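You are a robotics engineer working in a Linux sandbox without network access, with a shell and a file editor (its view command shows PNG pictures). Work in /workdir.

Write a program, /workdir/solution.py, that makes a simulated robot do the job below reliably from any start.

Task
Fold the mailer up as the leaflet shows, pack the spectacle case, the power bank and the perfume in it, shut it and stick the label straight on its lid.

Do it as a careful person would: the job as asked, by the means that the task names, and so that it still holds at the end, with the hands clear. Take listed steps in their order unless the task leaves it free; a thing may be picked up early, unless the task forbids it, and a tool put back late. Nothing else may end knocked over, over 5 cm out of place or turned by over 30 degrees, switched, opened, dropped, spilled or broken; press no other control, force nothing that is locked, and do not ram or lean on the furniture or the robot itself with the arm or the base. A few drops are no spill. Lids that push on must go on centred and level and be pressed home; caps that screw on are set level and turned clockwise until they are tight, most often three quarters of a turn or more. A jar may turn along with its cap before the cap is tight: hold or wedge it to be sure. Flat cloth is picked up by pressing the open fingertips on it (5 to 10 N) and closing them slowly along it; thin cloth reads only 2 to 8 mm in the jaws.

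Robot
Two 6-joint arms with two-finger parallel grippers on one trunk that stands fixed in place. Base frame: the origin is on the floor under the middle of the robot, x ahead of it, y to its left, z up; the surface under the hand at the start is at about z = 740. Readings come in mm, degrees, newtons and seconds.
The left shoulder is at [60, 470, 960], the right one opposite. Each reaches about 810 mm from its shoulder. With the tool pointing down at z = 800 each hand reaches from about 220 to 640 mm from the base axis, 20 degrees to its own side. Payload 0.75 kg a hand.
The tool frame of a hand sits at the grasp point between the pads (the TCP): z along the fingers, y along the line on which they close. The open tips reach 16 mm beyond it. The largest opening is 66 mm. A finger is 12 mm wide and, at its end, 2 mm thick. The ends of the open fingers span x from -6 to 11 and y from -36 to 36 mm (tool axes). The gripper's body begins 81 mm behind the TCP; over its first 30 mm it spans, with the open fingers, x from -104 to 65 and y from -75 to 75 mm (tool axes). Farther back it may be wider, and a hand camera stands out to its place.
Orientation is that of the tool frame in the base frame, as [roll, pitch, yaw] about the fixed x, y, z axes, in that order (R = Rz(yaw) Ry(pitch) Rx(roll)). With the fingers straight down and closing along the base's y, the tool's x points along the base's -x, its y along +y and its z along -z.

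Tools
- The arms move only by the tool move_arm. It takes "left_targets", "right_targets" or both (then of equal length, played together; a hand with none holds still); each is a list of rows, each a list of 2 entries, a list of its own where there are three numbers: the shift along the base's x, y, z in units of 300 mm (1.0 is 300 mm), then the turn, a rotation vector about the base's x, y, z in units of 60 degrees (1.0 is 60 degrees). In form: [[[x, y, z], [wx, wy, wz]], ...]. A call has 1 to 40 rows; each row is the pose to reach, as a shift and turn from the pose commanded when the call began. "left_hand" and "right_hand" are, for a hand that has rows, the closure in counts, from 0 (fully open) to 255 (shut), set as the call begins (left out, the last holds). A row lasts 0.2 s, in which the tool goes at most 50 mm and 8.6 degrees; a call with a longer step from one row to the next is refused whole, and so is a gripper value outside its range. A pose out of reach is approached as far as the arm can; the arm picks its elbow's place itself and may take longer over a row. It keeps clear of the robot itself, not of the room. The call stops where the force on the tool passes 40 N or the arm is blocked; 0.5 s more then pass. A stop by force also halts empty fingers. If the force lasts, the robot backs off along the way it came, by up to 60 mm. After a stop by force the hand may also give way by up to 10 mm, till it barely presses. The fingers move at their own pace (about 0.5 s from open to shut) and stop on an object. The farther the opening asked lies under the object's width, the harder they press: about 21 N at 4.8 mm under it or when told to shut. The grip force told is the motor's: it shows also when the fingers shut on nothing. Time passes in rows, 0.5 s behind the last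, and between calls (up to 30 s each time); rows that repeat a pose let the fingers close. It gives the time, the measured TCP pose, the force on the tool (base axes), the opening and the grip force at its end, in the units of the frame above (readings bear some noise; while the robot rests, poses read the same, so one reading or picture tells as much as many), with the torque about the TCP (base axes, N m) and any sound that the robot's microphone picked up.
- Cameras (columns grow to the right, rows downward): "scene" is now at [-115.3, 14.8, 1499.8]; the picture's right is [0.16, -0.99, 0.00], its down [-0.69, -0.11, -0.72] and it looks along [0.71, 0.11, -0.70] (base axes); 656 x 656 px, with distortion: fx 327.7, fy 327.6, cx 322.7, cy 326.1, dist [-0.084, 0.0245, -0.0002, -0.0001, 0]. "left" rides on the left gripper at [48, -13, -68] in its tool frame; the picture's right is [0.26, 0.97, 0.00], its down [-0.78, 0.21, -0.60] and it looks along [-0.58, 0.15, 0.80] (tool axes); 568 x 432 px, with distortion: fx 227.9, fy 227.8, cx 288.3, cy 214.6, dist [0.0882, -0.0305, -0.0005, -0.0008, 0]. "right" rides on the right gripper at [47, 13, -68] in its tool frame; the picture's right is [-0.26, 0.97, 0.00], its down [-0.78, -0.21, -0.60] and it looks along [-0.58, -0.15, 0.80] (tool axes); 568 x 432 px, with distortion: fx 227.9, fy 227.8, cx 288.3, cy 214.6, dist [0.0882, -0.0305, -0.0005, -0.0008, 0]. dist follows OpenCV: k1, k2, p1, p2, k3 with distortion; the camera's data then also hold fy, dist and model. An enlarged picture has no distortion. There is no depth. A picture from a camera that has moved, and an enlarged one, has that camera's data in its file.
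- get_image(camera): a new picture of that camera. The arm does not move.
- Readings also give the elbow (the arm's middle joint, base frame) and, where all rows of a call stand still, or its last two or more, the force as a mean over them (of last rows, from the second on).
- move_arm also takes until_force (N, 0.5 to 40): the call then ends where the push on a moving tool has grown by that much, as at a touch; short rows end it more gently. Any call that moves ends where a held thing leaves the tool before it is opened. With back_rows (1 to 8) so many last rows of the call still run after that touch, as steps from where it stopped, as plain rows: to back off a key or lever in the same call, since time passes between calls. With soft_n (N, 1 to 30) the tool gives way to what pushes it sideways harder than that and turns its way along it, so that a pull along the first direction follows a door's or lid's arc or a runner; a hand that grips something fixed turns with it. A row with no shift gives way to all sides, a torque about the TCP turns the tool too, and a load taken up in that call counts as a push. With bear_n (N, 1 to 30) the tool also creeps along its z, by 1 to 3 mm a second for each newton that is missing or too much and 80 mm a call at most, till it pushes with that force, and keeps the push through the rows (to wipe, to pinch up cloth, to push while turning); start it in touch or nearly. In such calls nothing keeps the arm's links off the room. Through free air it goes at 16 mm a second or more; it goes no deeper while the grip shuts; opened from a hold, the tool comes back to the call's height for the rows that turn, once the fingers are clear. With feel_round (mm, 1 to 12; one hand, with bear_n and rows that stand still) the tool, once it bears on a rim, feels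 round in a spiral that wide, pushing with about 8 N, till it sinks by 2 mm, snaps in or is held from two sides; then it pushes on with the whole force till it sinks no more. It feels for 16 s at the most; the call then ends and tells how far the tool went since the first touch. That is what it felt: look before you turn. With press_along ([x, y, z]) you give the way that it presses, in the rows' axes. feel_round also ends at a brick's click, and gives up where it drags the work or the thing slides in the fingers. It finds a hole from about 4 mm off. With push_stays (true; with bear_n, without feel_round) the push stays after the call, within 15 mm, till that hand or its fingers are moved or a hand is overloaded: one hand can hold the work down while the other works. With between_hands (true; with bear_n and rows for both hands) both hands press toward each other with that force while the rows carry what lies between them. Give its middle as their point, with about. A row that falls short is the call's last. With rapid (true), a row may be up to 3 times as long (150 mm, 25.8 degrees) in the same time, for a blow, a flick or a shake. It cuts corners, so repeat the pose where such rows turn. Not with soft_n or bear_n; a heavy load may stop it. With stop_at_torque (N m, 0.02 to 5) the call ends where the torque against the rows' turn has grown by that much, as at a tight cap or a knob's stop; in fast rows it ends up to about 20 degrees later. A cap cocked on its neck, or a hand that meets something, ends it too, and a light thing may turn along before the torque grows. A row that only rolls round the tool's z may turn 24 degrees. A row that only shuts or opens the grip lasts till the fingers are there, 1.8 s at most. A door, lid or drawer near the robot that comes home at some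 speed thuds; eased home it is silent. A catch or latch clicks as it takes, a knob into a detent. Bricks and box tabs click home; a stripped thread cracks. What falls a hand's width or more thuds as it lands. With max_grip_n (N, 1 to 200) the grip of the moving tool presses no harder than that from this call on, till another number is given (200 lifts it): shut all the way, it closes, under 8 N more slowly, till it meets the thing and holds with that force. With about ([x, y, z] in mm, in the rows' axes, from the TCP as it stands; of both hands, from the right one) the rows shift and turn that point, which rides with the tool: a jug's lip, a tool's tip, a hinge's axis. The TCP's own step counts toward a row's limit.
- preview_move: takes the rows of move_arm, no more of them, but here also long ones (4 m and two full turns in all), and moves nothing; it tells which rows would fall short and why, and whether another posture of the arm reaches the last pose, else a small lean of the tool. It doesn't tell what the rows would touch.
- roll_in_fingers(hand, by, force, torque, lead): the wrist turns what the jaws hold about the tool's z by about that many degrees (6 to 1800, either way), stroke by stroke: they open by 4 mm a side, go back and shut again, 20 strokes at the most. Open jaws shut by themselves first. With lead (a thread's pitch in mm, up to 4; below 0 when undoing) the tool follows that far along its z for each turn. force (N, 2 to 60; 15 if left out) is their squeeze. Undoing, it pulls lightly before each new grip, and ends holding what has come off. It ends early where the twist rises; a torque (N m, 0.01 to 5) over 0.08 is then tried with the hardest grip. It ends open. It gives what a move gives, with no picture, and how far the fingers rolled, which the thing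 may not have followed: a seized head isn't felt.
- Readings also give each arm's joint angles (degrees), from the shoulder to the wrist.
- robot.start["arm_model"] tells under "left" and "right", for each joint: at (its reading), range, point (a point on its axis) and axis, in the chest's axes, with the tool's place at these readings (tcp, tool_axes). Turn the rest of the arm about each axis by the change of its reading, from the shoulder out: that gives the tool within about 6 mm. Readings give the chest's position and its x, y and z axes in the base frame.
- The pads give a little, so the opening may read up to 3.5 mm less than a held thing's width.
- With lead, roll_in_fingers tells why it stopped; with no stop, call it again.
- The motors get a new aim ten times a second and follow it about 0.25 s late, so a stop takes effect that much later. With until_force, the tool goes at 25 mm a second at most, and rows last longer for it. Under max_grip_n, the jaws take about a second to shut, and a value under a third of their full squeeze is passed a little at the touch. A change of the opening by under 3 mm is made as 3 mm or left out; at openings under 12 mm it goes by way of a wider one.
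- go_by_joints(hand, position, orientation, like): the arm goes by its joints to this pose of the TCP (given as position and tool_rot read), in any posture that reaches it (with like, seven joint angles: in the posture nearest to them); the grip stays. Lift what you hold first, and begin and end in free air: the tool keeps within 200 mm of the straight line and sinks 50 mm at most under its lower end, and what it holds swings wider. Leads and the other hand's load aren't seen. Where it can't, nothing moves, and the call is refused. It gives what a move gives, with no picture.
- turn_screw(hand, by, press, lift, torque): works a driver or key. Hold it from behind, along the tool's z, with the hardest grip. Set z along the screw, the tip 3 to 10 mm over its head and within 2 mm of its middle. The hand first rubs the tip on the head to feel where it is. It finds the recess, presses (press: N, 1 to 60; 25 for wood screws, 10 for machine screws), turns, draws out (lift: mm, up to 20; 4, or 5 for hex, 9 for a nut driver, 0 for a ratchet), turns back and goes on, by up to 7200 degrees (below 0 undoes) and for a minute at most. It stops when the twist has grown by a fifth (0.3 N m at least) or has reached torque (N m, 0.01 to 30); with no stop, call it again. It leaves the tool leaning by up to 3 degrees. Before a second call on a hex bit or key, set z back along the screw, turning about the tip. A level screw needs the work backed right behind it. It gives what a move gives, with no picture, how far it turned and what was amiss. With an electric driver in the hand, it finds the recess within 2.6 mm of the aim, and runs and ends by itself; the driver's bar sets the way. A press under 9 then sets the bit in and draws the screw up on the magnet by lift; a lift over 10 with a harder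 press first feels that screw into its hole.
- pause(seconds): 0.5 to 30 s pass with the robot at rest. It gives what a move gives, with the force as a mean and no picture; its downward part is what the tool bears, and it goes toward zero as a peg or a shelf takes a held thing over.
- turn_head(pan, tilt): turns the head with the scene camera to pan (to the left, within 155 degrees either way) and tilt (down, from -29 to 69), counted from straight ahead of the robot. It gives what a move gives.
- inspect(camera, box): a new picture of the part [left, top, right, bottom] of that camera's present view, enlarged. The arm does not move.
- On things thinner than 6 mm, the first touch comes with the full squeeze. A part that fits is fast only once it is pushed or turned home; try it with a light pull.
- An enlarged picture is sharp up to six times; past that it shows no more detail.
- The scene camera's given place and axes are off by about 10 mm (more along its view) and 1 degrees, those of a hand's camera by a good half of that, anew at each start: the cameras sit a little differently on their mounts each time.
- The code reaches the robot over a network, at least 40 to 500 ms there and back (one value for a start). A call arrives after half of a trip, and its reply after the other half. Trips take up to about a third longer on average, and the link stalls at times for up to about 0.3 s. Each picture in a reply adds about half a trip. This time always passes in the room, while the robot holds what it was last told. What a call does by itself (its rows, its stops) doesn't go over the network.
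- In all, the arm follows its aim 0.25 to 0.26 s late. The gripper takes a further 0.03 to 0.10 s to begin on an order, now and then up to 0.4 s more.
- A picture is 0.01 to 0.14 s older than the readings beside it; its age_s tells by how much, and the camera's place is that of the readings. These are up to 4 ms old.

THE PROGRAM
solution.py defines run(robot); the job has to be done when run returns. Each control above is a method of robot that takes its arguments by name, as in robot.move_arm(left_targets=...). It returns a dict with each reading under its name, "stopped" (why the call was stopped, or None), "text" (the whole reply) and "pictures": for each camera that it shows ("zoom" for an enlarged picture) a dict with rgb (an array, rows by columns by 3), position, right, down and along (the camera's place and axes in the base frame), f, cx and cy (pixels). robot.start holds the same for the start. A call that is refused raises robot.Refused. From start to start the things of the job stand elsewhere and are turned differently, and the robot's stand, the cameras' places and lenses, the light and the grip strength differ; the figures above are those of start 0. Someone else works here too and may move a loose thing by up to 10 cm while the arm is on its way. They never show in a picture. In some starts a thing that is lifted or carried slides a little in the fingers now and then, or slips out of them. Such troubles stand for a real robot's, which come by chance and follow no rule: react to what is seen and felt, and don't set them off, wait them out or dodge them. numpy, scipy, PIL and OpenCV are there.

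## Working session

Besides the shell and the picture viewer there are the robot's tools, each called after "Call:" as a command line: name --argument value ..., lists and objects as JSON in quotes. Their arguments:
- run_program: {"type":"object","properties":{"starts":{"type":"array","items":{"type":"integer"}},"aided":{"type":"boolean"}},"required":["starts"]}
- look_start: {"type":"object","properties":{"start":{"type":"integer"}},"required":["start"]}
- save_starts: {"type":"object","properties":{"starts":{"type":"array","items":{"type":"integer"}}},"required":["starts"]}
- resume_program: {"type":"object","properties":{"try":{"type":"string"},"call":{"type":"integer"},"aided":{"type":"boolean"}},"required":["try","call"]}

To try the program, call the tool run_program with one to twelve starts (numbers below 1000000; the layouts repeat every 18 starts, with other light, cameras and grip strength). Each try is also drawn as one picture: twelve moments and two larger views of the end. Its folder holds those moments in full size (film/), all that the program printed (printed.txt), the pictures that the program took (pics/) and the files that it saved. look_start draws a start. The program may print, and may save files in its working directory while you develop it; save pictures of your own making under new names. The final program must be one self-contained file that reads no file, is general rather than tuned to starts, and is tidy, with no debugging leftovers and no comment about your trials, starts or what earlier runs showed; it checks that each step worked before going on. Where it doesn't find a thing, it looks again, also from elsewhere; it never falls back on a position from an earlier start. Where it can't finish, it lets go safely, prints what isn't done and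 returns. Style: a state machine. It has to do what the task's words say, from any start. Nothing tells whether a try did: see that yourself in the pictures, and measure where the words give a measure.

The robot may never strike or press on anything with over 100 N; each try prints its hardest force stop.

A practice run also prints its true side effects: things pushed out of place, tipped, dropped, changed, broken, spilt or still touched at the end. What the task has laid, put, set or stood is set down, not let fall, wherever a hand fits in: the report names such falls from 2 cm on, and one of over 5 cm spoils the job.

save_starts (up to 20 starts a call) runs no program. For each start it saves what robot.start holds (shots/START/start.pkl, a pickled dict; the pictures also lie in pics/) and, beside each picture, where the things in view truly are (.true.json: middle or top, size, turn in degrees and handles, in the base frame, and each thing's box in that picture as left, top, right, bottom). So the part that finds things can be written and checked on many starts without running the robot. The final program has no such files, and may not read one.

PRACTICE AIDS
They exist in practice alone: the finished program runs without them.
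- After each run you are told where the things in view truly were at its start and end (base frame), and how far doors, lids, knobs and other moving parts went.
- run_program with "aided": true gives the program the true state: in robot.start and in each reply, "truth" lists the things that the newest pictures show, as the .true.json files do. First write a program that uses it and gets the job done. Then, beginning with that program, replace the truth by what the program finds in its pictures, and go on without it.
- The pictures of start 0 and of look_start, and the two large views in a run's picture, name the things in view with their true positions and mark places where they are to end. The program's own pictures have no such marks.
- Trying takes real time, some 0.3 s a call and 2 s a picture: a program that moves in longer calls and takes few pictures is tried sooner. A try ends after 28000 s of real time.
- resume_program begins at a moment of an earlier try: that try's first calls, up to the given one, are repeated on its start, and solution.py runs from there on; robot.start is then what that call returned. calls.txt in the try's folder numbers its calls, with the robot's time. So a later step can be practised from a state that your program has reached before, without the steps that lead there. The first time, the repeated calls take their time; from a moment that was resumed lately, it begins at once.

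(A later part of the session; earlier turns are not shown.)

```bash
cd /workdir/dev; cat core.py hand.py
```

```text
"""Folds the mailer, packs it, shuts it and labels it."""
from collections import namedtuple
from itertools import takewhile

import cv2
import numpy as np
from scipy.ndimage import map_coordinates
from scipy.optimize import least_squares
from scipy.spatial.transform import Rotation

HANDS = ("left", "right")
SIDE = {"left": 1, "right": -1}
OTHER = {"left": "right", "right": "left"}
TABLE = 740.0
UP = np.array([0.0, 0.0, 1.0])
DOWN = np.diag([-1.0, 1.0, -1.0])
OPEN, SHUT = 66.0, 0.0


class Trouble(Exception):
    """A step did not work."""


class Halt(Trouble):
    """A move was stopped or fell short."""


# ---------------------------------------------------------------- geometry

def vec(*values):
    return np.array(values, float)


def unit(v):
    v = np.asarray(v, float)
    return v / np.linalg.norm(v)


def rot(v):
    """Rotation matrix of a rotation vector in degrees."""
    return cv2.Rodrigues(np.radians(np.asarray(v, float)))[0]


def rotvec(R):
    return np.degrees(Rotation.from_matrix(R).as_rotvec())


def Rx(a):
    c, s = np.cos(np.radians(a)), np.sin(np.radians(a))
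    return np.array([[1, 0, 0], [0, c, -s], [0, s, c]])


def Ry(a):
    c, s = np.cos(np.radians(a)), np.sin(np.radians(a))
    return np.array([[c, 0, s], [0, 1, 0], [-s, 0, c]])


def Rz(a):
    c, s = np.cos(np.radians(a)), np.sin(np.radians(a))
    return np.array([[c, -s, 0], [s, c, 0], [0, 0, 1]])


def wrap(a, period=360.0):
    return (a + period / 2) % period - period / 2


def leaning(heading, lean, roll=0.0):
    """Tool axes with the fingers leaning from straight down toward a heading; at roll 0 the jaws are level."""
    return Rz(heading) @ Ry(-lean) @ DOWN @ Rz(roll)


def axes(along, closing):
    """Tool axes from the way that the fingers point and the way of the tool's y."""
    z = unit(along)
    y = unit(closing - z * (closing @ z))
    return np.column_stack([np.cross(y, z), y, z])


# ---------------------------------------------------------------- arms

UPPER_ARM, FOREARM, HAND_LENGTH = vec(59.55, 0, 300), 300.0, 199.75
JOINT_RANGE = np.array([[-175, 175], [-104, 70], [2, 178], [-175, 175], [-105, 126], [-175, 175]], float)
JOINT_LAG = vec(0.1, 0.7, 0.4, 0.2, 0.2, 0.22)       # degrees by which a moving joint trails its command
JOINT_GIVE = vec(0.8, 0.215, 0.27, 0.5, 0.27, 1.0)   # degrees by which it gives for each N m
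TIP = vec(0, 0, 16)
Row = namedtuple("Row", "aim q way push command")


def shoulder(hand):
    return vec(60, 470 * SIDE[hand], 960)


def links(hand, q):
    """Elbow, wrist, TCP and tool axes of the ideal arm."""
    s = -SIDE[hand]
    upper = Rz(s * q[0]) @ Ry(q[1])
    fore = upper @ Ry(q[2])
    tool = fore @ Rz(s * q[3]) @ Ry(q[4]) @ Rz(s * q[5])
    elbow = shoulder(hand) + upper @ UPPER_ARM
    wrist = elbow + fore[:, 2] * FOREARM
    return elbow, wrist, wrist + tool[:, 2] * HAND_LENGTH, tool


def solve_joints(hand, p, R, like=None):
    """Joint angles of the ideal arm for a TCP pose, or None where it is too far."""
    s = -SIDE[hand]
    w = p - R[:, 2] * HAND_LENGTH - shoulder(hand)
    out, far, upper = np.hypot(w[0], w[1]), np.linalg.norm(w), np.linalg.norm(UPPER_ARM)
    if not 60 < far < upper + FOREARM:
        return None
    lift = np.arctan2(out, w[2]) - np.arccos((upper ** 2 + far ** 2 - FOREARM ** 2) / (2 * upper * far))
    fore = np.degrees(np.arctan2(out - upper * np.sin(lift), w[2] - upper * np.cos(lift)))
    turn = np.degrees(np.arctan2(w[1], w[0]))
    pitch = np.degrees(lift - np.arctan2(UPPER_ARM[0], UPPER_ARM[2]))
    M = (Rz(turn) @ Ry(fore)).T @ R
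    a, b, c = np.degrees([np.arctan2(M[1, 2], M[0, 2]), np.arccos(np.clip(M[2, 2], -1, 1)),
                          np.arctan2(M[2, 1], -M[2, 0])])
    both = [wrap(vec(s * turn, pitch, fore - pitch, s * (a + flip), b * (1 - flip / 90), s * (c + flip)))
            for flip in (0, 180)]
    return both[0] if like is None else min(both, key=lambda q: np.abs(q - like).sum())


def joint_loads(hand, q, push):
    """Torques (N m) about the joints from the arm's weight, and those that make the fingertips exert a force."""
    elbow, wrist, p, R = links(hand, q)
    s, root = -SIDE[hand], shoulder(hand)
    base = Rz(s * q[0])
    axis = np.array([s * UP, base[:, 1], base[:, 1], s * unit(wrist - elbow),
                     (base @ Ry(q[1] + q[2]) @ Rz(s * q[3]))[:, 1], s * R[:, 2]])
    origin = np.array([root, root, elbow, wrist, wrist, wrist])
    masses = ((0.8, root + 0.7 * (elbow - root), 2), (0.75, elbow + 0.55 * (wrist - elbow), 3),
              (0.75, wrist + R @ vec(-8, 0, 95), 6))
    weight = sum(-9.81e-3 * kg * np.cross(axis, at - origin)[:, 2] * (np.arange(6) < joints) for kg, at, joints in masses)
    return weight, np.cross(axis, p + R @ TIP - origin) @ push / 1000


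class Arm:
    """One arm's readings, its commanded pose and the errors that lie between its readings and the truth."""

    def __init__(self, hand):
        self.hand = hand
        self.errors = np.zeros(17)      # joint zeros (6), shoulder shift (3) and tilt (2), camera shift (3) and turn (3)
        self.way = np.zeros(6)          # the way that each joint went last, -1 to 1
        self.sag = vec(0, 0.17, 0.17, 0.7, 0.6, 0)      # degrees by which a joint sinks for each N m of weight
        self.trim = np.zeros(3)
        self.push = np.zeros(3)         # the force that the fingertips are told to exert
        self.opening = OPEN
        self.read = self.q = self.force = self.gap = self.commanded = self.aim = self.aim_q = None

    def take(self, reply):
        R = Rotation.from_euler("xyz", reply[self.hand + "_tool_rot"], degrees=True).as_matrix()
        self.read = np.array(reply[self.hand + "_position"], float), R
        told = np.delete(np.array(reply[self.hand + "_joint angles"], float), 2)
        exact = solve_joints(self.hand, *self.read, like=told)
        self.q = exact if exact is not None and np.abs(exact - told).max() < 0.4 else told
        self.force = np.array(reply[self.hand + "_force"], float)
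        self.gap = reply[self.hand + "_finger_gap"]

    def pose(self, q=None, errors=None):
        """The true TCP pose at these readings."""
        e = self.errors if errors is None else errors
        p, R = links(self.hand, (self.q if q is None else q) + e[:6])[2:]
        tilt, root = rot([e[9], e[10], 0]), shoulder(self.hand)
        return root + e[6:9] + tilt @ (p - root), tilt @ R

    def point(self, offset=TIP):
        p, R = self.pose()
        return p + R @ offset

    def readings_for(self, p, R, like=None):
        """The joint readings at which the TCP truly has this pose, or None."""
        e, root = self.errors, shoulder(self.hand)
        tilt = rot([e[9], e[10], 0])
        q = solve_joints(self.hand, root + tilt.T @ (p - e[6:9] - root), tilt.T @ R, like)
        return None if q is None else q - e[:6]

    def command_for(self, q, way, push):
        """The pose to command so that the joints come to these readings."""
        weight, load = joint_loads(self.hand, q, push)
        return links(self.hand, q + way * JOINT_LAG - weight * self.sag + load * JOINT_GIVE)[2:]

    def row_after(self, last, aim, push):
        q = self.readings_for(aim[0] + self.trim, aim[1], last.q)
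        if q is None or np.abs(q - last.q).max() > 60 or (np.abs(q - JOINT_RANGE.mean(1)) > np.ptp(JOINT_RANGE, axis=1) / 2 - 2).any():
            raise Trouble(f"the {self.hand} hand does not reach")
        strain = joint_loads(self.hand, q, push - last.push)[1] * JOINT_GIVE
        way = np.clip(last.way + (q - last.q + strain) / 0.25, -1, 1)
        return Row(aim, q, way, push, self.command_for(q, way, push))

    def start_over(self):
        """Aims at where the tool is, as the robot does after a stop."""
        self.commanded, self.aim, self.aim_q = self.read, self.pose(), self.q
        self.way, self.trim, self.push = np.zeros(6), np.zeros(3), np.zeros(3)

    def learn_sag(self):
        """After a move through free air, learns from where the shoulder and the elbow came to rest."""
        weight = joint_loads(self.hand, self.q, np.zeros(3))[0]
        for joint in (1, 2):
            if abs(self.way[joint]) == 1 and weight[joint] > 2:
                self.sag[joint] += 0.3 * np.clip((self.q - self.aim_q)[joint] / weight[joint], -0.2, 0.2)

    def room(self, p, R):
        """How many degrees the joints keep from their ends and from a straight wrist or elbow."""
        q = self.readings_for(p, R)
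        if q is None:
            return -99.0
        return min((q - JOINT_RANGE[:, 0]).min(), (JOINT_RANGE[:, 1] - q).min(), q[4] - 8, q[2] - 18)


def span(a, b, step, turn):
    """How many steps of these sizes lie between two poses."""
    return max(np.linalg.norm(b[0] - a[0]) / step, np.linalg.norm(rotvec(b[1] @ a[1].T)) / turn)


def between(a, b, t, pivot=np.zeros(3)):
    """A pose between two, with a point of the tool on a straight line."""
    return pose_at((a[0] + a[1] @ pivot) * (1 - t) + (b[0] + b[1] @ pivot) * t, rot(rotvec(b[1] @ a[1].T) * t) @ a[1], pivot)


def pose_at(point, R, offset=TIP):
    """The TCP pose that puts a point of the tool at a place."""
    return np.asarray(point, float) - R @ offset, R


class Rig:
    """The robot, moved in true poses."""

    def __init__(self, robot):
        self.robot = robot
        self.arms = {hand: Arm(hand) for hand in HANDS}
        self.scene_error = np.zeros(6)
        self.scene = None
        self.reply = self.take(robot.start)

    def take(self, reply):
        for arm in self.arms.values():
            arm.take(reply)
        self.reply = reply
        return reply

    def jump(self, hand, pose):
        """Goes to a pose through free air by the joints, after which the commanded pose is known."""
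        arm = self.arms[hand]
        q = arm.readings_for(*pose)
        p, R = arm.command_for(q, np.zeros(6), np.zeros(3))
        angles = Rotation.from_matrix(R).as_euler("xyz", degrees=True)
        self.take(self.robot.go_by_joints(hand=hand, position=p.tolist(), orientation=angles.tolist(),
                                          like=np.insert(q, 2, 0).tolist()))
        arm.commanded, arm.aim, arm.aim_q = (p, R), pose, q
        arm.trim, arm.push, arm.way = np.zeros(3), np.zeros(3), np.zeros(6)

    def rows_for(self, paths, pushes, step, turn, pivot):
        """Cuts the paths into rows; a row gives for each hand the aim, its readings, way and push, and the command."""
        rows = [{hand: Row(arm.aim, arm.aim_q, arm.way, arm.push, arm.commanded)
                 for hand, arm in self.arms.items() if hand in paths}]
        for k in range(max(len(path) for path in paths.values())):
            start = rows[-1]
            goals = {hand: path[min(k, len(path) - 1)] for hand, path in paths.items()}
            push = {hand: pushes[hand][min(k, len(pushes[hand]) - 1)] for hand in paths}
            count = int(np.ceil(max(max(span(start[hand].aim, goal, step, turn), 1,
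                                        np.linalg.norm(push[hand] - start[hand].push) / 3)
                                    for hand, goal in goals.items())))
            for t in np.arange(1, count + 1) / count:
                last = rows[-1]
                row = {hand: self.arms[hand].row_after(last[hand], between(start[hand].aim, goal, t, pivot),
                                                       start[hand].push * (1 - t) + push[hand] * t)
                       for hand, goal in goals.items()}
                parts = int(max(span(last[hand].command, row[hand].command, 48, 8.3) for hand in row)) + 1
                rows += [{hand: row[hand]._replace(command=between(last[hand].command, row[hand].command, n / parts))
                          for hand in row} for n in range(1, parts + 1)]
        return rows[1:]

    def move(self, paths, step=40.0, turn=7.0, rest=0, grip=None, push=None, pivot=TIP, **options):
        """Moves hands along lists of true poses; push gives the force that a hand is to exert, or one for each pose."""
        pushes = {hand: np.atleast_2d((push or {}).get(hand, np.zeros(3))) for hand in paths}
        rows = self.rows_for(paths, pushes, step, turn, pivot)
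        rows += rows[-1:] * rest
        for hand, gap in (grip or {}).items():
            self.arms[hand].opening = gap
        while rows:
            count = sum(1 for _ in takewhile(lambda row: all(span(self.arms[hand].commanded, row[hand].command, 1e4, 160) < 1
                                                             for hand in row), rows[:40]))
            call, done, rows = dict(options), rows[:count], rows[count:]
            for hand in paths:
                p0, R0 = self.arms[hand].commanded
                call[hand + "_targets"] = [[((p - p0) / 300).tolist(), (rotvec(R @ R0.T) / 60).tolist()]
                                           for p, R in (row[hand].command for row in done)]
                call[hand + "_hand"] = round(255 * (1 - self.arms[hand].opening / OPEN))
            reply = self.take(self.robot.move_arm(**call))
            for hand, row in done[-1].items():
                arm = self.arms[hand]
                arm.aim, arm.aim_q, arm.way, arm.push, arm.commanded = row
            if reply["stopped"] or "out of reach" in reply["text"]:
                for arm in self.arms.values():
                    arm.start_over()
                raise Halt(reply["stopped"] or "a hand fell short of its way")

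    def by_joints(self, hand, pose):
        """Poses on the way to a pose on which all joints turn evenly."""
        arm = self.arms[hand]
        q = arm.readings_for(*pose)
        if q is None:
            raise Trouble(f"the {hand} hand does not reach")
        count = int(np.abs(q - arm.aim_q).max() / 12) + 1
        return [arm.pose(arm.aim_q + (q - arm.aim_q) * t) for t in np.arange(1, count + 1) / count]

    def go(self, hand, *poses, **options):
        for name in ("grip", "push"):
            if name in options:
                options[name] = {hand: options[name]}
        self.move({hand: list(poses)}, **options)

    def shift(self, hand, by, **options):
        p, R = self.arms[hand].aim
        self.go(hand, (p + by, R), **options)

    def grip(self, hand, opening, rest=2, **options):
        self.go(hand, self.arms[hand].aim, grip=opening, rest=rest, **options)

    def miss(self, hand, offset=TIP):
        """By how much a point of the tool falls short of its aim."""
        arm = self.arms[hand]
        return arm.aim[0] + arm.aim[1] @ offset - arm.point(offset)

    def settle(self, hand, offset=TIP, within=0.8, tries=3):
        """Trims the command in free air till the point is at its aim."""
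        arm = self.arms[hand]
        for _ in range(tries):
            miss = self.miss(hand, offset)
            if np.linalg.norm(miss) < within:
                break
            arm.trim = np.clip(arm.trim + 0.6 * miss, -6, 6)
            self.go(hand, arm.aim, rest=1)

    def look(self, camera, at=None, half=None):
        """A picture of a camera; with a point and a half width, an enlarged one of what lies round that point."""
        if at is None:
            view = View(self.robot.get_image(camera=camera)["pictures"][camera])
        else:
            middle = self.scene.project(at)
            size = half * self.scene.focal[0] / ((at - self.scene.pose[0]) @ self.scene.pose[1][:, 2])
            box = np.clip(np.r_[middle - size, middle + size], 0, self.scene.rgb.shape[0]).astype(int)
            view = View(self.robot.inspect(camera=camera, box=box.tolist())["pictures"]["zoom"])
        if camera == "scene":
            view.pose = moved(view.told, self.scene_error)
            if at is None:
                self.scene = view
        else:
            arm = self.arms[camera]
            p, R = arm.read
            view.hand, view.q, view.mount = camera, arm.q, (R.T @ (view.told[0] - p), R.T @ view.told[1])
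            view.pose = hand_camera(arm, view.q, view.mount)
        return view


# ---------------------------------------------------------------- a hand at the mailer

FINGER = vec(0, 34, 16)     # the tip of the open gripper's working finger


class Hand:
    """A hand at work on the mailer. It is told everything in the mailer's axes, as if it were the left hand."""

    def __init__(self, job, name):
        self.job, self.name, self.rig, self.arm = job, name, job.rig, job.rig.arms[name]
        self.mirror = MIRROR[name]

    def pose(self, point, R, offset=TIP):
        m, box = self.mirror, self.job.box
        return pose_at(box.at(m * point), box.R @ (m[:, None] * R * m), m * offset)

    def where(self, offset=TIP):
        return self.mirror * self.job.box.local(self.arm.point(self.mirror * offset))

    def go(self, *stops, offset=TIP, push=(0, 0, 0), braced=0.0, grip=None, **options):
        """Leads a point of the tool through stops, each a place and the tool's axes. With braced, the other hand
        pushes back with that share of the level push."""
        paths = {self.name: [self.pose(*stop, offset) for stop in stops]}
        pushes = {self.name: self.job.box.way(self.mirror * np.atleast_2d(push))}
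        if braced:
            other = self.rig.arms[OTHER[self.name]]
            paths[other.hand] = [other.aim]
            pushes[other.hand] = pushes[self.name] * vec(-braced, -braced, 0) + UP * other.push[2]
        self.rig.move(paths, pivot=self.mirror * offset, push=pushes, grip=None if grip is None else {self.name: grip},
                      **options)

    def travel(self, *stops, offset=TIP, **options):
        """Goes by the joints to the first stop and straight on through the others."""
        poses = [self.pose(*stop, offset) for stop in stops]
        self.rig.go(self.name, *self.rig.by_joints(self.name, poses[0]), *poses[1:], **options)

    def settle(self, offset=TIP):
        self.rig.settle(self.name, self.mirror * offset)

    def rise(self, height, **options):
        self.arm.trim = np.zeros(3)
        self.rig.shift(self.name, UP * max(0.0, TABLE + height - self.arm.aim[0][2]), **options)

    def hold(self, x, y, R, z=CARD + 1, force=12.0, grip=SHUT):
        """Presses the fingertips on the card."""
        self.travel(((x, y, z + 80), R), ((x, y, z + 7), R), grip=grip)
        self.go(((x, y, z), R), step=4)
        self.go(((x, y, z), R), push=(0, 0, -force))

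    def let_go(self, height=90.0):
        self.rig.shift(self.name, UP * 6, step=6)
        self.rise(height)
```

```bash
cd /workdir/dev; cat fold.py
```

```text
# ---------------------------------------------------------------- folding

def curve(table):
    """The function that joins the points of a table by straight lines."""
    return lambda x: np.interp(x, list(table), list(table.values()))


def arc(start, end, step=8.0):
    return np.linspace(start, end, int(abs(end - start) / step) + 2)


set_after = curve({8: 0, 20: 6, 56: 24, 104: 54, 166: 90})      # the angle that a crease keeps after a fold


class Crease:
    """A point on a crease, with the way out along the unfolded panel, that panel's inner normal and the crease's length."""

    def __init__(self, origin, out, length, up=UP):
        self.origin, self.out, self.length, self.up = vec(*origin), vec(*out), length, vec(*up)

    def turn(self, angle):
        return rot(np.cross(self.out, self.up) * angle)

    def point(self, angle, radius, behind=0.0):
        """A point of the folded panel, or this far behind its middle plane."""
        return self.origin + self.turn(angle) @ (self.out * radius - self.up * behind)

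    def carry(self, angle, point):
        return self.origin + self.turn(angle) @ (point - self.origin)

    def polar(self, point):
        """The angle and the radius at which a point lies."""
        out, up = (point - self.origin) @ self.out, (point - self.origin) @ self.up
        return vec(np.degrees(np.arctan2(up, out)), np.hypot(out, up))

    def force(self, angle, radius, inward=0.0):
        """The force that folds the panel on, together with one toward the crease."""
        return self.turn(angle) @ (self.up * self.length * (0.5 + angle / 140) / radius - self.out * inward)

    def fork(self, lean, side=1):
        """Tool axes for an open gripper whose working finger is the outer one; its tip leans toward the crease."""
        return self.turn(-lean) @ axes(-self.up, self.out * side)


def back(y):
    return Crease((59, y, CARD / 2), (1, 0, 0), 190)


def front(y):
    return Crease((-59, y, CARD / 2), (-1, 0, 0), 190)


def flank(x):
    return Crease((x, 98, CARD / 2), (0, 1, 0), 120)


INNER = FINGER * [1, -1, 1]     # the tip of the other finger
PAD = vec(0, 0, 6)


class Folder(Setup):
    """Folds the blank up."""

    def __init__(self, robot):
        super().__init__(robot)
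        self.left, self.right = self.hands = [Hand(self, name) for name in HANDS]

    def drag(self, goal):
        """Slides the mailer to a place with a hand on each side flap."""
        rig, start = self.rig, self.box
        R, spot = leaning(-60, 12), vec(40, 140, CARD + 2)

        def both(point, force=0.0, **options):
            rig.move({hand.name: [hand.pose(point, R)] for hand in self.hands},
                     push=dict.fromkeys(HANDS, -force * UP), **options)

        rig.move({hand.name: rig.by_joints(hand.name, hand.pose(spot + vec(0, 30, 90), R)) for hand in self.hands},
                 grip=dict.fromkeys(HANDS, SHUT))
        both(spot + UP * 6)
        both(spot, 6, step=4)
        by = vec(*(goal.origin - start.origin)[:2], goal.angle - start.angle)
        paths = {name: [] for name in HANDS}
        for share in np.linspace(0.25, 1, 4):
            self.box = start.changed(by * [share, min(1, 2 * share), share])
            for hand in self.hands:
                paths[hand.name].append(hand.pose(spot, R))
        rig.move(paths, step=10, push={name: -7 * UP + 5 * unit(paths[name][-1][0] - self.arms[name].aim[0])
                                       for name in HANDS})
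        both(spot, 4)
        both(spot + UP * 6, step=6)
        both(spot + vec(0, 50, 100))

    def clear(self, *hands):
        """Takes hands out of the scene camera's way."""
        self.rig.move({hand.name: self.rig.by_joints(hand.name, pose_at(vec(self.box.origin[0] - 20, SIDE[hand.name] * 300, 900),
                                                                        Rz(SIDE[hand.name] * -90) @ Ry(-20) @ DOWN @ Rz(SIDE[hand.name] * -90)))
                       for hand in hands or self.hands})

    def pry(self, hand, crease, radius, pinch, height, slant=0.0, side=1):
        """Raises a flat panel by pressing a fingertip against its edge, whose normal is turned by slant. Gives the
        height to which the edge came along."""
        normal, finger = Rz(slant) @ crease.out, FINGER * [1, side, 1]

        def stop(t, out=1.0, up=0.0):
            point = crease.point(t, radius) + crease.turn(t) @ normal * out
            return point + UP * (level - CARD / 2 + up), Rz(slant) @ crease.fork(15 - 0.2 * t, side)

        def outside():
            point = hand.where(finger) + UP * (CARD / 2 - level)
            t = crease.polar(point)[0]
            return (point - crease.point(t, radius)) @ crease.turn(t) @ normal

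        level, log = 0.5, []
        hand.travel(stop(0, 7, 70), stop(0, 7, 8), offset=finger, grip=OPEN)
        hand.settle(finger)
        hand.go(stop(0, 7), offset=finger, push=-4 * UP, step=4)
        level, edge = hand.where(finger)[2], outside()
        log.append((level, edge))
        for force in (4, 7, 10, 13):
            hand.go(stop(0, 0), offset=finger, push=-force * normal - (3 + force / 6) * UP, step=3, braced=0.75)
            edge, before = outside(), edge
            log.append((hand.where(finger)[2], edge))
            if force > 4 and edge < 3.5 and before - edge < 0.8:
                break
        level, reached = min(level, hand.where(finger)[2]), 0.0
        for lift in (0, 2, 5, 10, *range(15, height + 30, 6)):
            t = np.degrees(np.arcsin(min(lift, reached + 10) / radius))
            lifting = (crease.force(t, radius) + UP * (1.5 + 0.5 * max(0, lift - reached - 10))) * min(1, lift / 6)
            hand.go(stop(t, edge), offset=finger, step=9, braced=0.85, push=lifting - crease.turn(t) @ normal * pinch)
            log.append((hand.where(finger)[2], outside()))
            if outside() < edge - 10:
                break
            reached = hand.where(finger)[2] - level
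            if reached > height:
                break
        say('   pry', ' '.join(f'{z:.1f}/{o:.1f}' for z, o in log))
        self.mark('pried', hand, finger)
        hand.go(stop(t, 3), stop(t * 0.6, 14), offset=finger, step=12, braced=0.7)
        return reached

    def sweep(self, hand, crease, end, radius, tool, side=1, inward=4.0, run_up=12.0):
        """Slips a fingertip under a panel that has been pried up, and folds the panel on. The fingertip's radius and
        the tool's axes go by the angle."""
        finger, level = FINGER * [1, side, 1], 0.0

        def stop(t, out=0.0, up=0.0):
            point = crease.point(t, radius(t) + out, min(3, t / 5))
            return (*point[:2], max(point[2], level) + up), tool(t)

        hand.travel(stop(0, run_up, 20), stop(0, run_up, 6), offset=finger, grip=OPEN)
        hand.go(stop(0, run_up, -1), offset=finger, push=-4 * UP, step=4)
        level = hand.where(finger)[2] + 2.4
        hand.go(stop(0, run_up), offset=finger)
        hand.settle(finger)
        say('   level', level - 2.4, hand.where(finger))
        level += 0.8
        hand.go(stop(0), offset=finger, step=8, push=UP)
        self.mark('under', hand, finger)
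        hand.go(*map(stop, arc(0, end)), offset=finger, step=radius(end) / 7, rest=1, braced=0.7,
                push=[crease.force(t, radius(t), np.interp(t, (25, 50), (inward, 0))) for t in arc(0, end)])
        self.mark('swept', hand, finger)
        return stop

    # The back wall

    def lift_lid(self):
        self.right.hold(100, 55, leaning(-70, 40, 165), force=20)
        self.pry(self.left, Crease((122, 110, CARD / 2), (1, 0, 0), 173), 100.6, 10, 60, 20, side=-1)
        self.right.let_go(40)
        self.mark('lid', self.left, INNER)

    def raise_back_wall(self):
        hand, crease = self.left, back(102)
        turn, pitch, lean = curve({15: 20, 50: 0}), curve({35: 40, 110: 10}), curve({5: 8, 45: 37})
        self.right.hold(-30, -5, leaning(-82, 40, 165), force=16)
        stop = self.sweep(hand, crease, 120, curve({0: 146, 32: 133, 75: 103}),
                          lambda t: Rz(turn(t)) @ Ry(pitch(t)) @ leaning(-90, lean(t), 180), -1, 0, 24)
        hand.go(*map(stop, arc(120, 40, 14)[1:]), offset=INNER, step=30, braced=0.7)
        self.rig.shift(hand.name, self.box.way(15, 70, 5))
        self.right.let_go()
        self.mark('back', hand, bw=45)

    # The front wall

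    def wall_grip(self):
        """The stop at which a hand pinches the upright front wall."""
        return front(43).point(90, 22), leaning(-90, 24, 180)

    def raise_front_wall(self):
        hand, crease = self.left, front(22)
        R = crease.turn(-20) @ leaning(-90, 15)
        self.right.hold(40, 50, leaning(-96, 31, -135), force=20)
        self.pry(hand, front(-25), 62.5, 12, 30, side=-1)
        stop = self.sweep(hand, crease, 140, curve({0: 57, 30: 52, 64: 48, 140: 48, 170: 52}), lambda t: R, -1)
        for t, force in ((152, 12), (160, 17), (163, 20), (165, 23), (166, 26)):
            hand.go(stop(t), offset=INNER, step=5, push=-force * UP, rest=1)
            self.mark('pressed', hand, INNER)
            if np.linalg.norm(hand.arm.force) > 31:
                break
        hand.go(*map(stop, arc(160, 75, 16)), offset=INNER, step=14, braced=0.7)
        self.mark('released', hand, INNER, fw=90)
        hand.rise(130)
        self.right.let_go(130)

    def pinch(self, hand):
        self.rig.grip(hand.name, SHUT)
        hand.go(self.wall_grip(), push=-14 * UP)

    def take_front_wall(self, hand):
        point, R = self.wall_grip()
        hand.travel((point - R[:, 2] * 70, R), (point, R), grip=30)
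        hand.settle()
        self.pinch(hand)

    def leave_front_wall(self, hand):
        point, R = self.wall_grip()
        hand.go((point, R))
        hand.go((point, R), grip=24, rest=1)
        hand.go((point + vec(0, 10, 60), R), (point + vec(0, 40, 130), R))

    # The ears

    def fold_front_ear(self, hand):
        """Leads the ear round with the inner finger and squeezes it against the wall."""
        crease, R = Crease((-59, 95, 30), (0, 1, 0), 57, up=(1, 0, 0)), leaning(-90, 24)
        start = crease.point(-65, 42)
        hand.travel((start + UP * 70, R), (start, R), offset=FINGER, grip=OPEN)
        hand.go(*[(crease.point(t, 37), R) for t in arc(-60, 140, 16)], offset=FINGER, step=12)
        self.mark('led', hand, FINGER)
        hand.go(((-55, 64, 30), R), grip=15, rest=2, step=8)
        self.mark('squeezed', hand)
        hand.go(*[(crease.point(t, 37), R) for t in arc(140, 60, 20)], (crease.point(60, 37) + UP * 70, R), offset=FINGER,
                grip=OPEN, step=16)
        self.mark('ear', hand, **{hand.name[0] + 'fe': 90})

    def fold_back_ear(self, hand, rest):
        """Sweeps the ear up and over with the outer finger, following the wall as it gives."""
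        wall, radius = curve({0: rest, 40: rest + 5, 90: rest, 170: rest - 8}), curve({0: 47, 40: 42, 90: 36, 170: 38})

        def crease(t):
            return Crease(back(95).point(wall(t), 26), (0, 1, 0), 57, up=back(0).turn(wall(t)) @ UP)

        def stop(t, by=(0, 0, 0)):
            return crease(t).point(t, radius(t), 4) + by, Ry(-14) @ flank(0).fork(curve({0: 22, 90: 10, 170: 18})(t))

        hand.travel(stop(0, (0, 20, 80)), stop(0, (0, 20, -2)), offset=FINGER, grip=OPEN)
        hand.go(stop(0, (0, 0, -2)), offset=FINGER, step=10)
        self.mark('under', hand, FINGER)
        hand.go(*map(stop, arc(0, 162, 12)), offset=FINGER, step=9, rest=1, push=[crease(t).force(t, 40) for t in arc(0, 162, 12)])
        self.mark('over', hand, FINGER)
        hand.go(*map(stop, arc(162, 70, 20)), stop(70, (0, 10, 70)), offset=FINGER, step=16)
        self.mark('ear', hand, **{hand.name[0] + 'be': 90})

    # The side walls

    def carry(self, hand, stop, goal, force=14.0):
        """Slides the mailer to a place by the hand that pinches it."""
        hand.go(stop, push=-2 * UP)
        self.box = goal
        hand.go(stop, step=18, push=-2 * UP)
        hand.go(stop, push=-force * UP)

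    def raise_side(self, hand, lift, set_down, pitch):
        """Gets the outer finger under the lifted side flap and curls the flap up and over."""
        def stop(y, z, lean=34):
            return (-10, y, z), Ry(-np.interp(y, (120, 200), (pitch, 0))) @ flank(0).fork(lean)

        lift()
        hand.travel(stop(243, 70, 28), stop(240, 4), offset=FINGER, grip=OPEN)
        hand.settle(FINGER)
        hand.go(stop(222, 4), stop(214, 11), offset=FINGER, step=7)
        self.mark('under', hand, FINGER)
        set_down()
        self.mark('down', hand, FINGER)
        way = [(200, 36), (182, 64), (152, 90), (118, 102), (85, 99), (66, 86), (58, 66)]
        push = [(0, -1.5, 1), (0, -1.5, 1), (0, -1.5, 0), (0, -2, 0), (0, -2, -1), (0, -1.5, -2), (0, 0, -3)]
        hand.go(*[stop(*point) for point in way], offset=FINGER, step=11, push=push, braced=0.7)
        self.mark('curled', hand, FINGER)
        hand.go(*[stop(*point) for point in way[-2:1:-1]], stop(165, 150), offset=FINGER, step=22, braced=0.7)
        self.mark('side', hand, FINGER)

    def ear_grip(self, wall):
        return back(95).point(wall, 10, -36), Ry(-np.interp(wall, (30, 86), (-18, 27))) @ flank(0).fork(0, -1)

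    def take_back_ear(self, hand, rest):
        point, R = self.ear_grip(rest)
        hand.travel((point - R[:, 2] * 90, R), (point, R), offset=PAD, grip=30)
        hand.settle(PAD)
        self.rig.grip(hand.name, SHUT)
        self.mark('pinched', hand, PAD)

    def draw_back_wall(self, hand, start, end):
        """Draws the back wall up by its ear; once it is upright, the fingertips press on the base."""
        forward, down = curve({0: 1, 15: 2, 50: 0}), curve({35: 3, 55: 8, 80: 9, 86: 18})
        hand.go(*map(self.ear_grip, arc(start, end)), offset=PAD, step=6,
                push=[(-forward(t - start), 0, -down(t)) for t in arc(start, end)])
        self.mark('drawn', hand, PAD)

    def roll_grip(self, z=20):
        return (-12, 94.5, z), Ry(-19) @ flank(0).fork(0)

    def roll_side(self, hand, raise_wall):
        """Rolls the inner wall over with the far finger while the near one backs the outer wall, and squeezes."""
        def stop(y, z, lean):
            return (-12, y, z), Ry(-19) @ flank(0).fork(lean)

        hand.travel(stop(172, 150, 36), stop(170, 92, 36), offset=INNER, grip=OPEN)
        hand.go(stop(135, 97, 38), stop(112, 101, 40), offset=INNER, step=11, push=(0, -1.5, 0), braced=0.7)
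        self.mark('r112', hand, INNER)
        raise_wall()
        for point, push in zip([stop(80, 97, 42), stop(62, 84, 42)], [(0, -2, -1), (0, -1.5, -2)]):
            hand.go(point, offset=INNER, step=11, push=push, braced=0.7)
            self.mark('r60', hand, INNER)
        for near, far in (((100, 43), (54, 64)), ((100, 35), (58, 45)), ((100, 28), (69, 30)), ((100, 22), (82, 21))):
            across = vec(*near) - far
            hand.go(stop(*(vec(*near) + far) / 2, np.degrees(np.arctan2(-across[1], across[0]))),
                    grip=np.linalg.norm(across), step=10, push=-3 * UP, braced=0.7)
            self.mark('roll', hand)
        hand.go(self.roll_grip(), grip=SHUT, rest=3, push=-5 * UP)
        self.mark('squeezed', hand)
```

```bash
cd /workdir/dev; cat see.py model.py job0.py
```

```text
# ---------------------------------------------------------------- pictures

class View:
    """A picture with the place of its camera as told and as believed."""

    def __init__(self, picture):
        self.rgb = picture["rgb"]
        self.focal = vec(picture["f"], picture.get("fy", picture["f"]))
        self.centre = vec(picture["cx"], picture["cy"])
        self.dist = np.array(picture.get("dist", np.zeros(5)), float)
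        self.told = np.array(picture["position"], float), np.column_stack([picture[k] for k in ("right", "down", "along")])
        self.pose = self.told
        smooth = cv2.GaussianBlur(self.rgb.astype(np.float32), (0, 0), 0.8)
        self.light = smooth.mean(-1)
        self.brown = (smooth[..., 0] - smooth[..., 2]) / (smooth[..., 0] + smooth[..., 2] + 40)

    def project(self, points, pose=None):
        """The pixels of points; those far off the camera's axis come out far off the picture."""
        p, R = pose or self.pose
        local = (np.asarray(points, float) - p) @ R
        depth = np.maximum(local[..., 2], 0.05 * np.linalg.norm(local, axis=-1))
        x, y = local[..., 0] / depth, local[..., 1] / depth
        r2, d = np.minimum(x * x + y * y, 3.2), self.dist
        k = 1 + d[0] * r2 + d[1] * r2 * r2
        bent = np.stack([x * k + 2 * d[2] * x * y + d[3] * (r2 + 2 * x * x),
                         y * k + d[2] * (r2 + 2 * y * y) + 2 * d[3] * x * y], -1)
        return self.centre + self.focal * bent

    def on_level(self, pixels, z):
        """Where the rays of pixels meet a height."""
        K = np.array([[self.focal[0], 0, self.centre[0]], [0, self.focal[1], self.centre[1]], [0, 0, 1]])
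        flat = cv2.undistortPoints(np.asarray(pixels, float).reshape(-1, 1, 2), K, self.dist)[:, 0]
        rays = np.column_stack([flat, np.ones(len(flat))]) @ self.pose[1].T
        return self.pose[0] + rays * ((z - self.pose[0][2]) / rays[:, 2:])

    def sample(self, image, points):
        """The values of an image at the pixels of points, NaN outside it."""
        u = self.project(points)
        if image.ndim == 3:
            return np.stack([read(image[..., k], u) for k in range(3)], -1)
        return read(image, u)


def read(image, pixels):
    return map_coordinates(image, [pixels[..., 1], pixels[..., 0]], output=np.float32, order=1, cval=np.nan)


def moved(pose, by):
    """A pose shifted and turned along the base's axes."""
    return pose[0] + by[:3], rot(by[3:]) @ pose[1]


def level_grid(low, high, z, step):
    """Points on a level: rows go along x, columns along y."""
    x, y = np.meshgrid(np.arange(low[0], high[0], step), np.arange(low[1], high[1], step), indexing="ij")
    return np.stack([x, y, np.full(x.shape, float(z))], -1)


def edge_frames(view, points, along, outward, pose=None):
    """The pixels of points on edges, and the way across each edge in the picture."""
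    u = view.project(points, pose)
    t = view.project(points + 0.5 * along, pose) - u
    n = np.column_stack([-t[:, 1], t[:, 0]]) / (np.linalg.norm(t, axis=1, keepdims=True) + 1e-9)
    return u, n * np.sign(((view.project(points + 0.5 * outward, pose) - u) * n).sum(1, keepdims=True) + 1e-12)


def card_edges(view, u, n, reach):
    """Seeks, across each edge, the step from brown card to a pale ground. Gives the pixels and which were found."""
    steps = np.arange(-reach - 6, reach + 6.01, 0.5)
    line = u[:, None] + n[:, None] * steps[None, :, None]
    brown, light = read(view.brown, line), read(view.light, line)
    drop = np.nan_to_num(np.where((light[:, 24:] > 55) & (light[:, :-24] > 45), brown[:, 10:-14] - brown[:, 14:-10], 0))
    steps, rows = steps[12:-12], np.arange(len(u))
    k = np.argmax(drop * (1 - 0.3 * np.abs(steps) / reach), 1)
    before, best, after = (drop[rows, np.clip(k + i, 0, len(steps) - 1)] for i in (-1, 0, 1))
    fine = steps[k] + 0.25 * np.clip((before - after) / (before + after - 2 * best - 1e-9), -1, 1)
    return u + n * fine[:, None], best > 0.035


def fit_outline(view, edges, camera_for, spread, reaches):
    """Finds the values at which edges lie on card edges in a picture; camera_for turns values into a camera pose.

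    Gives the values, the root of their information matrix and the number of edge points that agree."""
    points = edges[0]
    values = np.zeros(len(spread))
    for reach in reaches:
        u, n = edge_frames(view, *edges, camera_for(values))
        found, ok = card_edges(view, u, n, reach)

        def misses(v):
            return np.r_[((view.project(points[ok], camera_for(v)) - found[ok]) * n[ok]).sum(1), 0.5 * v / spread]

        fit = least_squares(misses, values, loss="soft_l1" if reach > 10 else "cauchy", f_scale=max(0.5, reach / 6),
                            max_nfev=12)
        values = fit.x
    information = fit.jac.T @ fit.jac / 0.25
    return values, information, int((np.abs(fit.fun[:-len(spread)]) < 0.8).sum())


# ---------------------------------------------------------------- the flat blank

CARD = 2.8
BLANK = [[(-121.5, 12), (-121.5, 94), (-119.6, 96), (-118, 124), (-104, 148), (-66.5, 148), (-62.3, 144)],
         [(-60.3, 150), (-60.3, 160)], [(-56, 162), (-53, 226), (-44, 226)], [(-18, 226), (18, 226)],
         [(44, 226), (53, 226), (56, 162)], [(62.3, 144), (66.5, 148), (104, 148), (118, 124), (119.6, 98)],
         [(128, 99), (130.5, 104), (137, 112.7), (147, 122.4), (161, 132), (174.5, 140), (211.5, 140), (231, 87.5)],
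         [(240, 82), (274, 82), (281, 80.5), (288, 76), (293, 69), (295, 61), (295, 0)]]
SLOTS = [line for x in (-43.5, 18.5) for line in ([(x, 88.3), (x + 25, 88.3)], [(x + 25, 93), (x, 93)])]


def edges_of(lines, z, step=6.0):
    """Points along lines and their mirror images, with the way along and the way out (to the left of a line)."""
    points, along, outward = [], [], []
    for line in lines:
        for a, b in zip(np.array(line, float), np.array(line[1:], float)):
            count, d = max(1, int(np.linalg.norm(b - a) / step)), unit(b - a)
            for t in (np.arange(count) + 0.5) / count:
                for s in (1, -1):
                    points.append([*((a + t * (b - a)) * [1, s]), z])
                    along.append([d[0], s * d[1], 0])
                    outward.append([-d[1], s * d[0], 0])
    return np.array(points), np.array(along), np.array(outward)


class Place:
    """Where a thing stands on the table: its origin and its turn."""

    def __init__(self, x, y, angle, z=TABLE):
        self.origin, self.angle, self.R = vec(x, y, z), angle, Rz(angle)

    def at(self, *local):
        return self.origin + self.way(*local)

    def way(self, *local):
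        return np.asarray(local if len(local) == 3 else local[0], float) @ self.R.T

    def local(self, points):
        return (points - self.origin) @ self.R

    def edges(self, edges):
        return self.at(edges[0]), self.way(edges[1]), self.way(edges[2])

    def changed(self, by):
        return Place(self.origin[0] + by[0], self.origin[1] + by[1], self.angle + by[2], self.origin[2])

    def camera_seeing(self, other, pose):
        """The camera pose from which this place looks as the other does from the given pose."""
        return self.at(other.local(pose[0])), self.R @ other.R.T @ pose[1]


def find_blank(view):
    """The rough place of the flat blank in a wide picture and how well its shape agrees (up to 1)."""
    step, half = 6.0, 52
    grid = level_grid((-150, -700), (1050, 800), TABLE, step)
    brown, light = view.sample(view.brown, grid), view.sample(view.light, grid)
    seen = np.nan_to_num(light) > 80
    pale = np.percentile(brown[seen], 25)
    card = np.where(seen, np.where((brown > pale + 0.09) & (brown < pale + 0.3), 1, -1), 0).astype(np.float32)
    side = np.array([point for line in BLANK for point in line])
    shape = np.vstack([side, side[::-1] * [1, -1]])
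    best = 0.0, None
    for angle in range(-180, 180, 3):
        mask = np.zeros((2 * half + 1,) * 2, np.uint8)
        cv2.fillPoly(mask, [np.round((shape @ Rz(angle)[:2, :2].T)[:, ::-1] / step + half).astype(np.int32)], 1)
        pattern = 2.0 * mask - cv2.dilate(mask, np.ones((9, 9), np.uint8))
        score = cv2.matchTemplate(card, pattern.astype(np.float32), cv2.TM_CCORR) / np.abs(pattern).sum()
        row, column = np.unravel_index(np.argmax(score), score.shape)
        if score[row, column] > best[0]:
            best = score[row, column], Place(*grid[row + half, column + half, :2], angle)
    return best[1], best[0]


# ---------------------------------------------------------------- calibration

FLAT_EDGES = edges_of(BLANK + SLOTS, CARD)
ARM_SPREAD = vec(3, 3, 3, 3, 3, 3, 6, 6, 6, 0.6, 0.6, 6, 6, 6, 0.6, 0.6, 0.6)
POSE_SPREAD = vec(15, 15, 15, 4, 4, 4)
POSE_FLOOR = vec(0.6, 0.6, 0.6, 0.15, 0.15, 0.15)


def hand_camera(arm, q, mount, errors=None):
    """The true pose of a hand's camera, from the joint readings and its told place on the tool."""
    e = arm.errors if errors is None else errors
    p, R = arm.pose(q, e)
    return p + R @ (mount[0] + e[11:14]), R @ rot(e[14:17]) @ mount[1]


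class Sighting:
    """The pose of a hand's camera as measured against the flat blank."""

    def __init__(self, view, blank, reaches):
        by, information, self.count = fit_outline(view, blank.edges(FLAT_EDGES), lambda v: moved(view.pose, v),
                                                  POSE_SPREAD, reaches)
        self.view, self.blank, self.pose = view, blank, moved(view.pose, by)
        self.weights = np.linalg.cholesky(np.linalg.inv(np.linalg.inv(information) + np.diag(POSE_FLOOR ** 2))).T

    def miss(self, arm, errors, blank):
        p, R = self.blank.camera_seeing(blank, hand_camera(arm, self.view.q, self.view.mount, errors))
        return self.weights @ np.r_[p - self.pose[0], np.degrees(cv2.Rodrigues(R @ self.pose[1].T)[0][:, 0])]


def adjust_arms(arms, sightings, blank, rough):
    """Sets the arms' errors so that all sightings agree. Gives the blank's place and each sighting's miss."""
    def parts(v):
        return {"left": v[:17], "right": v[17:34]}, rough.changed(v[34:])

    def misses(v):
        errors, place = parts(v)
        return np.concatenate([s.miss(arms[s.view.hand], errors[s.view.hand], place) for s in sightings]
                              + [v / np.r_[ARM_SPREAD, ARM_SPREAD, 15, 15, 2]])

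    start = np.r_[arms["left"].errors, arms["right"].errors, (blank.origin - rough.origin)[:2], blank.angle - rough.angle]
    fit = least_squares(misses, start, loss="soft_l1", f_scale=2.0, max_nfev=10)
    errors, place = parts(fit.x)
    for hand in HANDS:
        arms[hand].errors = errors[hand]
    return place, np.sqrt((fit.fun[:-37].reshape(-1, 6) ** 2).mean(1))


# ---------------------------------------------------------------- the mailer's panels

# Each panel of the left half: its parent, the flat way from its crease outward, the crease's distance that way, and its
# flat outline. Panels whose outline begins on the middle line span both halves.
PANELS = {
    "base": (None, (0, 0), 0, [(-59, 0), (-59, 98), (59, 98), (59, 0)]),
    "front": ("base", (-1, 0), 59, [(-121.5, 0), (-121.5, 95), (-59, 95), (-59, 0)]),
    "back": ("base", (1, 0), 59, [(59, 0), (59, 95), (122, 95), (122, 0)]),
    "lid": ("back", (1, 0), 122, [(122, 0), (122, 86.5), (238.5, 86.5), (238.5, 0)]),
    "tuck": ("lid", (1, 0), 238.5, [(238.5, 0), (238.5, 82), (274, 82), (288, 76), (295, 61), (295, 0)]),
    "front ear": ("front", (0, 1), 95, [(-119.6, 95), (-118, 124), (-104, 148), (-66.5, 148), (-62.3, 144), (-62.3, 95)]),
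    "back ear": ("back", (0, 1), 95, [(62.3, 95), (62.3, 144), (66.5, 148), (104, 148), (118, 124), (119.6, 95)]),
    "outer": ("base", (0, 1), 98, [(-60.3, 98), (-60.3, 161), (60.3, 161), (60.3, 98)]),
    "top": ("outer", (0, 1), 161, [(-56, 161), (-56, 168), (56, 168), (56, 161)]),
    "inner": ("top", (0, 1), 168, [(-56, 168), (-53, 226), (53, 226), (56, 168)]),
    "wing": ("lid", (0, 1), 86.5, [(126, 86.5), (128, 99), (137, 112.7), (161, 132), (174.5, 140), (211.5, 140), (231, 87.5)]),
}
MIRROR = {"left": vec(1, 1, 1), "right": vec(1, -1, 1)}


def folded(panel, angles, points):
    """Where flat points (x, y, z) of a panel of the left half lie with the creases at these angles."""
    points = np.asarray(points, float)
    while panel != "base":
        parent, (x, y), distance, _ = PANELS[panel]
        crease = vec(x * distance, y * distance, CARD / 2)
        points = crease + (points - crease) @ rot(vec(y, -x, 0) * angles.get(panel, 0.0)).T
        panel = parent
    return points


# ---------------------------------------------------------------- the job

# Where each hand looks at the blank from: fingertip x, y, z by the blank's axes; heading, lean and roll of the left hand.
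STATIONS = ((70, 90, 170, -60, 10, -90), (40, 120, 130, -90, 40, -90), (-40, 40, 110, -40, 45, -50),
            (130, 60, 120, -130, 40, -130), (20, 20, 100, -90, 25, -150), (-30, 180, 110, -60, 20, -40),
            (150, 10, 110, -70, 35, -80), (0, 200, 100, -100, 45, -110), (-60, 0, 120, -20, 30, -110),
            (60, 100, 80, -80, 5, -30))


class Setup:
    """Finds the blank and learns from it where the hands and the cameras truly are."""

    def __init__(self, robot):
        self.robot, self.rig = robot, Rig(robot)
        self.arms = self.rig.arms
        self.box = None

    def park(self, *hands):
        self.rig.move({hand: self.rig.by_joints(hand, (vec(270, 440 * SIDE[hand], 1040), DOWN)) for hand in hands},
                      )

    def survey(self):
        for hand in HANDS:
            self.rig.jump(hand, self.arms[hand].pose())
        self.park(*HANDS)
        for pan, tilt in ((5, 56), (25, 50), (-20, 50)):
            self.rig.take(self.robot.turn_head(pan=pan, tilt=tilt))
            self.box, score = find_blank(self.rig.look("scene"))
            if score > 0.5:
                return
        raise Trouble("the flat mailer is not in sight")

    def calibrate(self):
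        rig, rough, sightings = self.rig, self.box, []
        for hand in HANDS:
            s, arm, own = SIDE[hand], self.arms[hand], []
            for x, y, z, heading, lean, roll in STATIONS:
                pose = pose_at(self.box.at(x, s * y, z), leaning(s * heading, lean, s * roll))
                if arm.room(*pose) < 8:
                    continue
                rig.go(hand, *rig.by_joints(hand, pose))
                arm.learn_sag()
                view = rig.look(hand)
                if own:
                    sighting = Sighting(view, self.box, (30, 20, 12, 6, 3, 2) if len(own) < 3 else (12, 6, 3, 2))
                else:
                    sighting = Sighting(view, find_blank(view)[0] or self.box, (45, 30, 20, 12, 6, 3, 2))
                if sighting.count < 40:
                    continue
                own.append(sighting)
                self.box, misses = adjust_arms(self.arms, sightings + own, self.box, rough)
                arm.aim = arm.pose(arm.aim_q)
            if len(own) < 5:
                raise Trouble(f"the {hand} hand's camera does not see the mailer well")
            sightings += own
            self.park(hand)
        say('cal', misses, self.box.origin, self.box.angle, true_mailer())
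        for arm in self.arms.values():
            arm.aim = arm.pose(arm.aim_q)
        view = rig.look("scene", self.box.at(90, 0, 0), 290)
        seen = find_blank(view)[0] or self.box
        pose = self.box.camera_seeing(seen, view.pose)
        view.pose = pose
        by = fit_outline(view, self.box.edges(FLAT_EDGES), lambda v: moved(pose, v), vec(30, 30, 30, 2, 2, 2), (20, 10, 5, 2))[0]
        pose = moved(pose, by)
        rig.scene_error = np.r_[pose[0] - view.told[0], rotvec(pose[1] @ view.told[1].T)]
        rig.scene.pose = moved(rig.scene.told, rig.scene_error)
```

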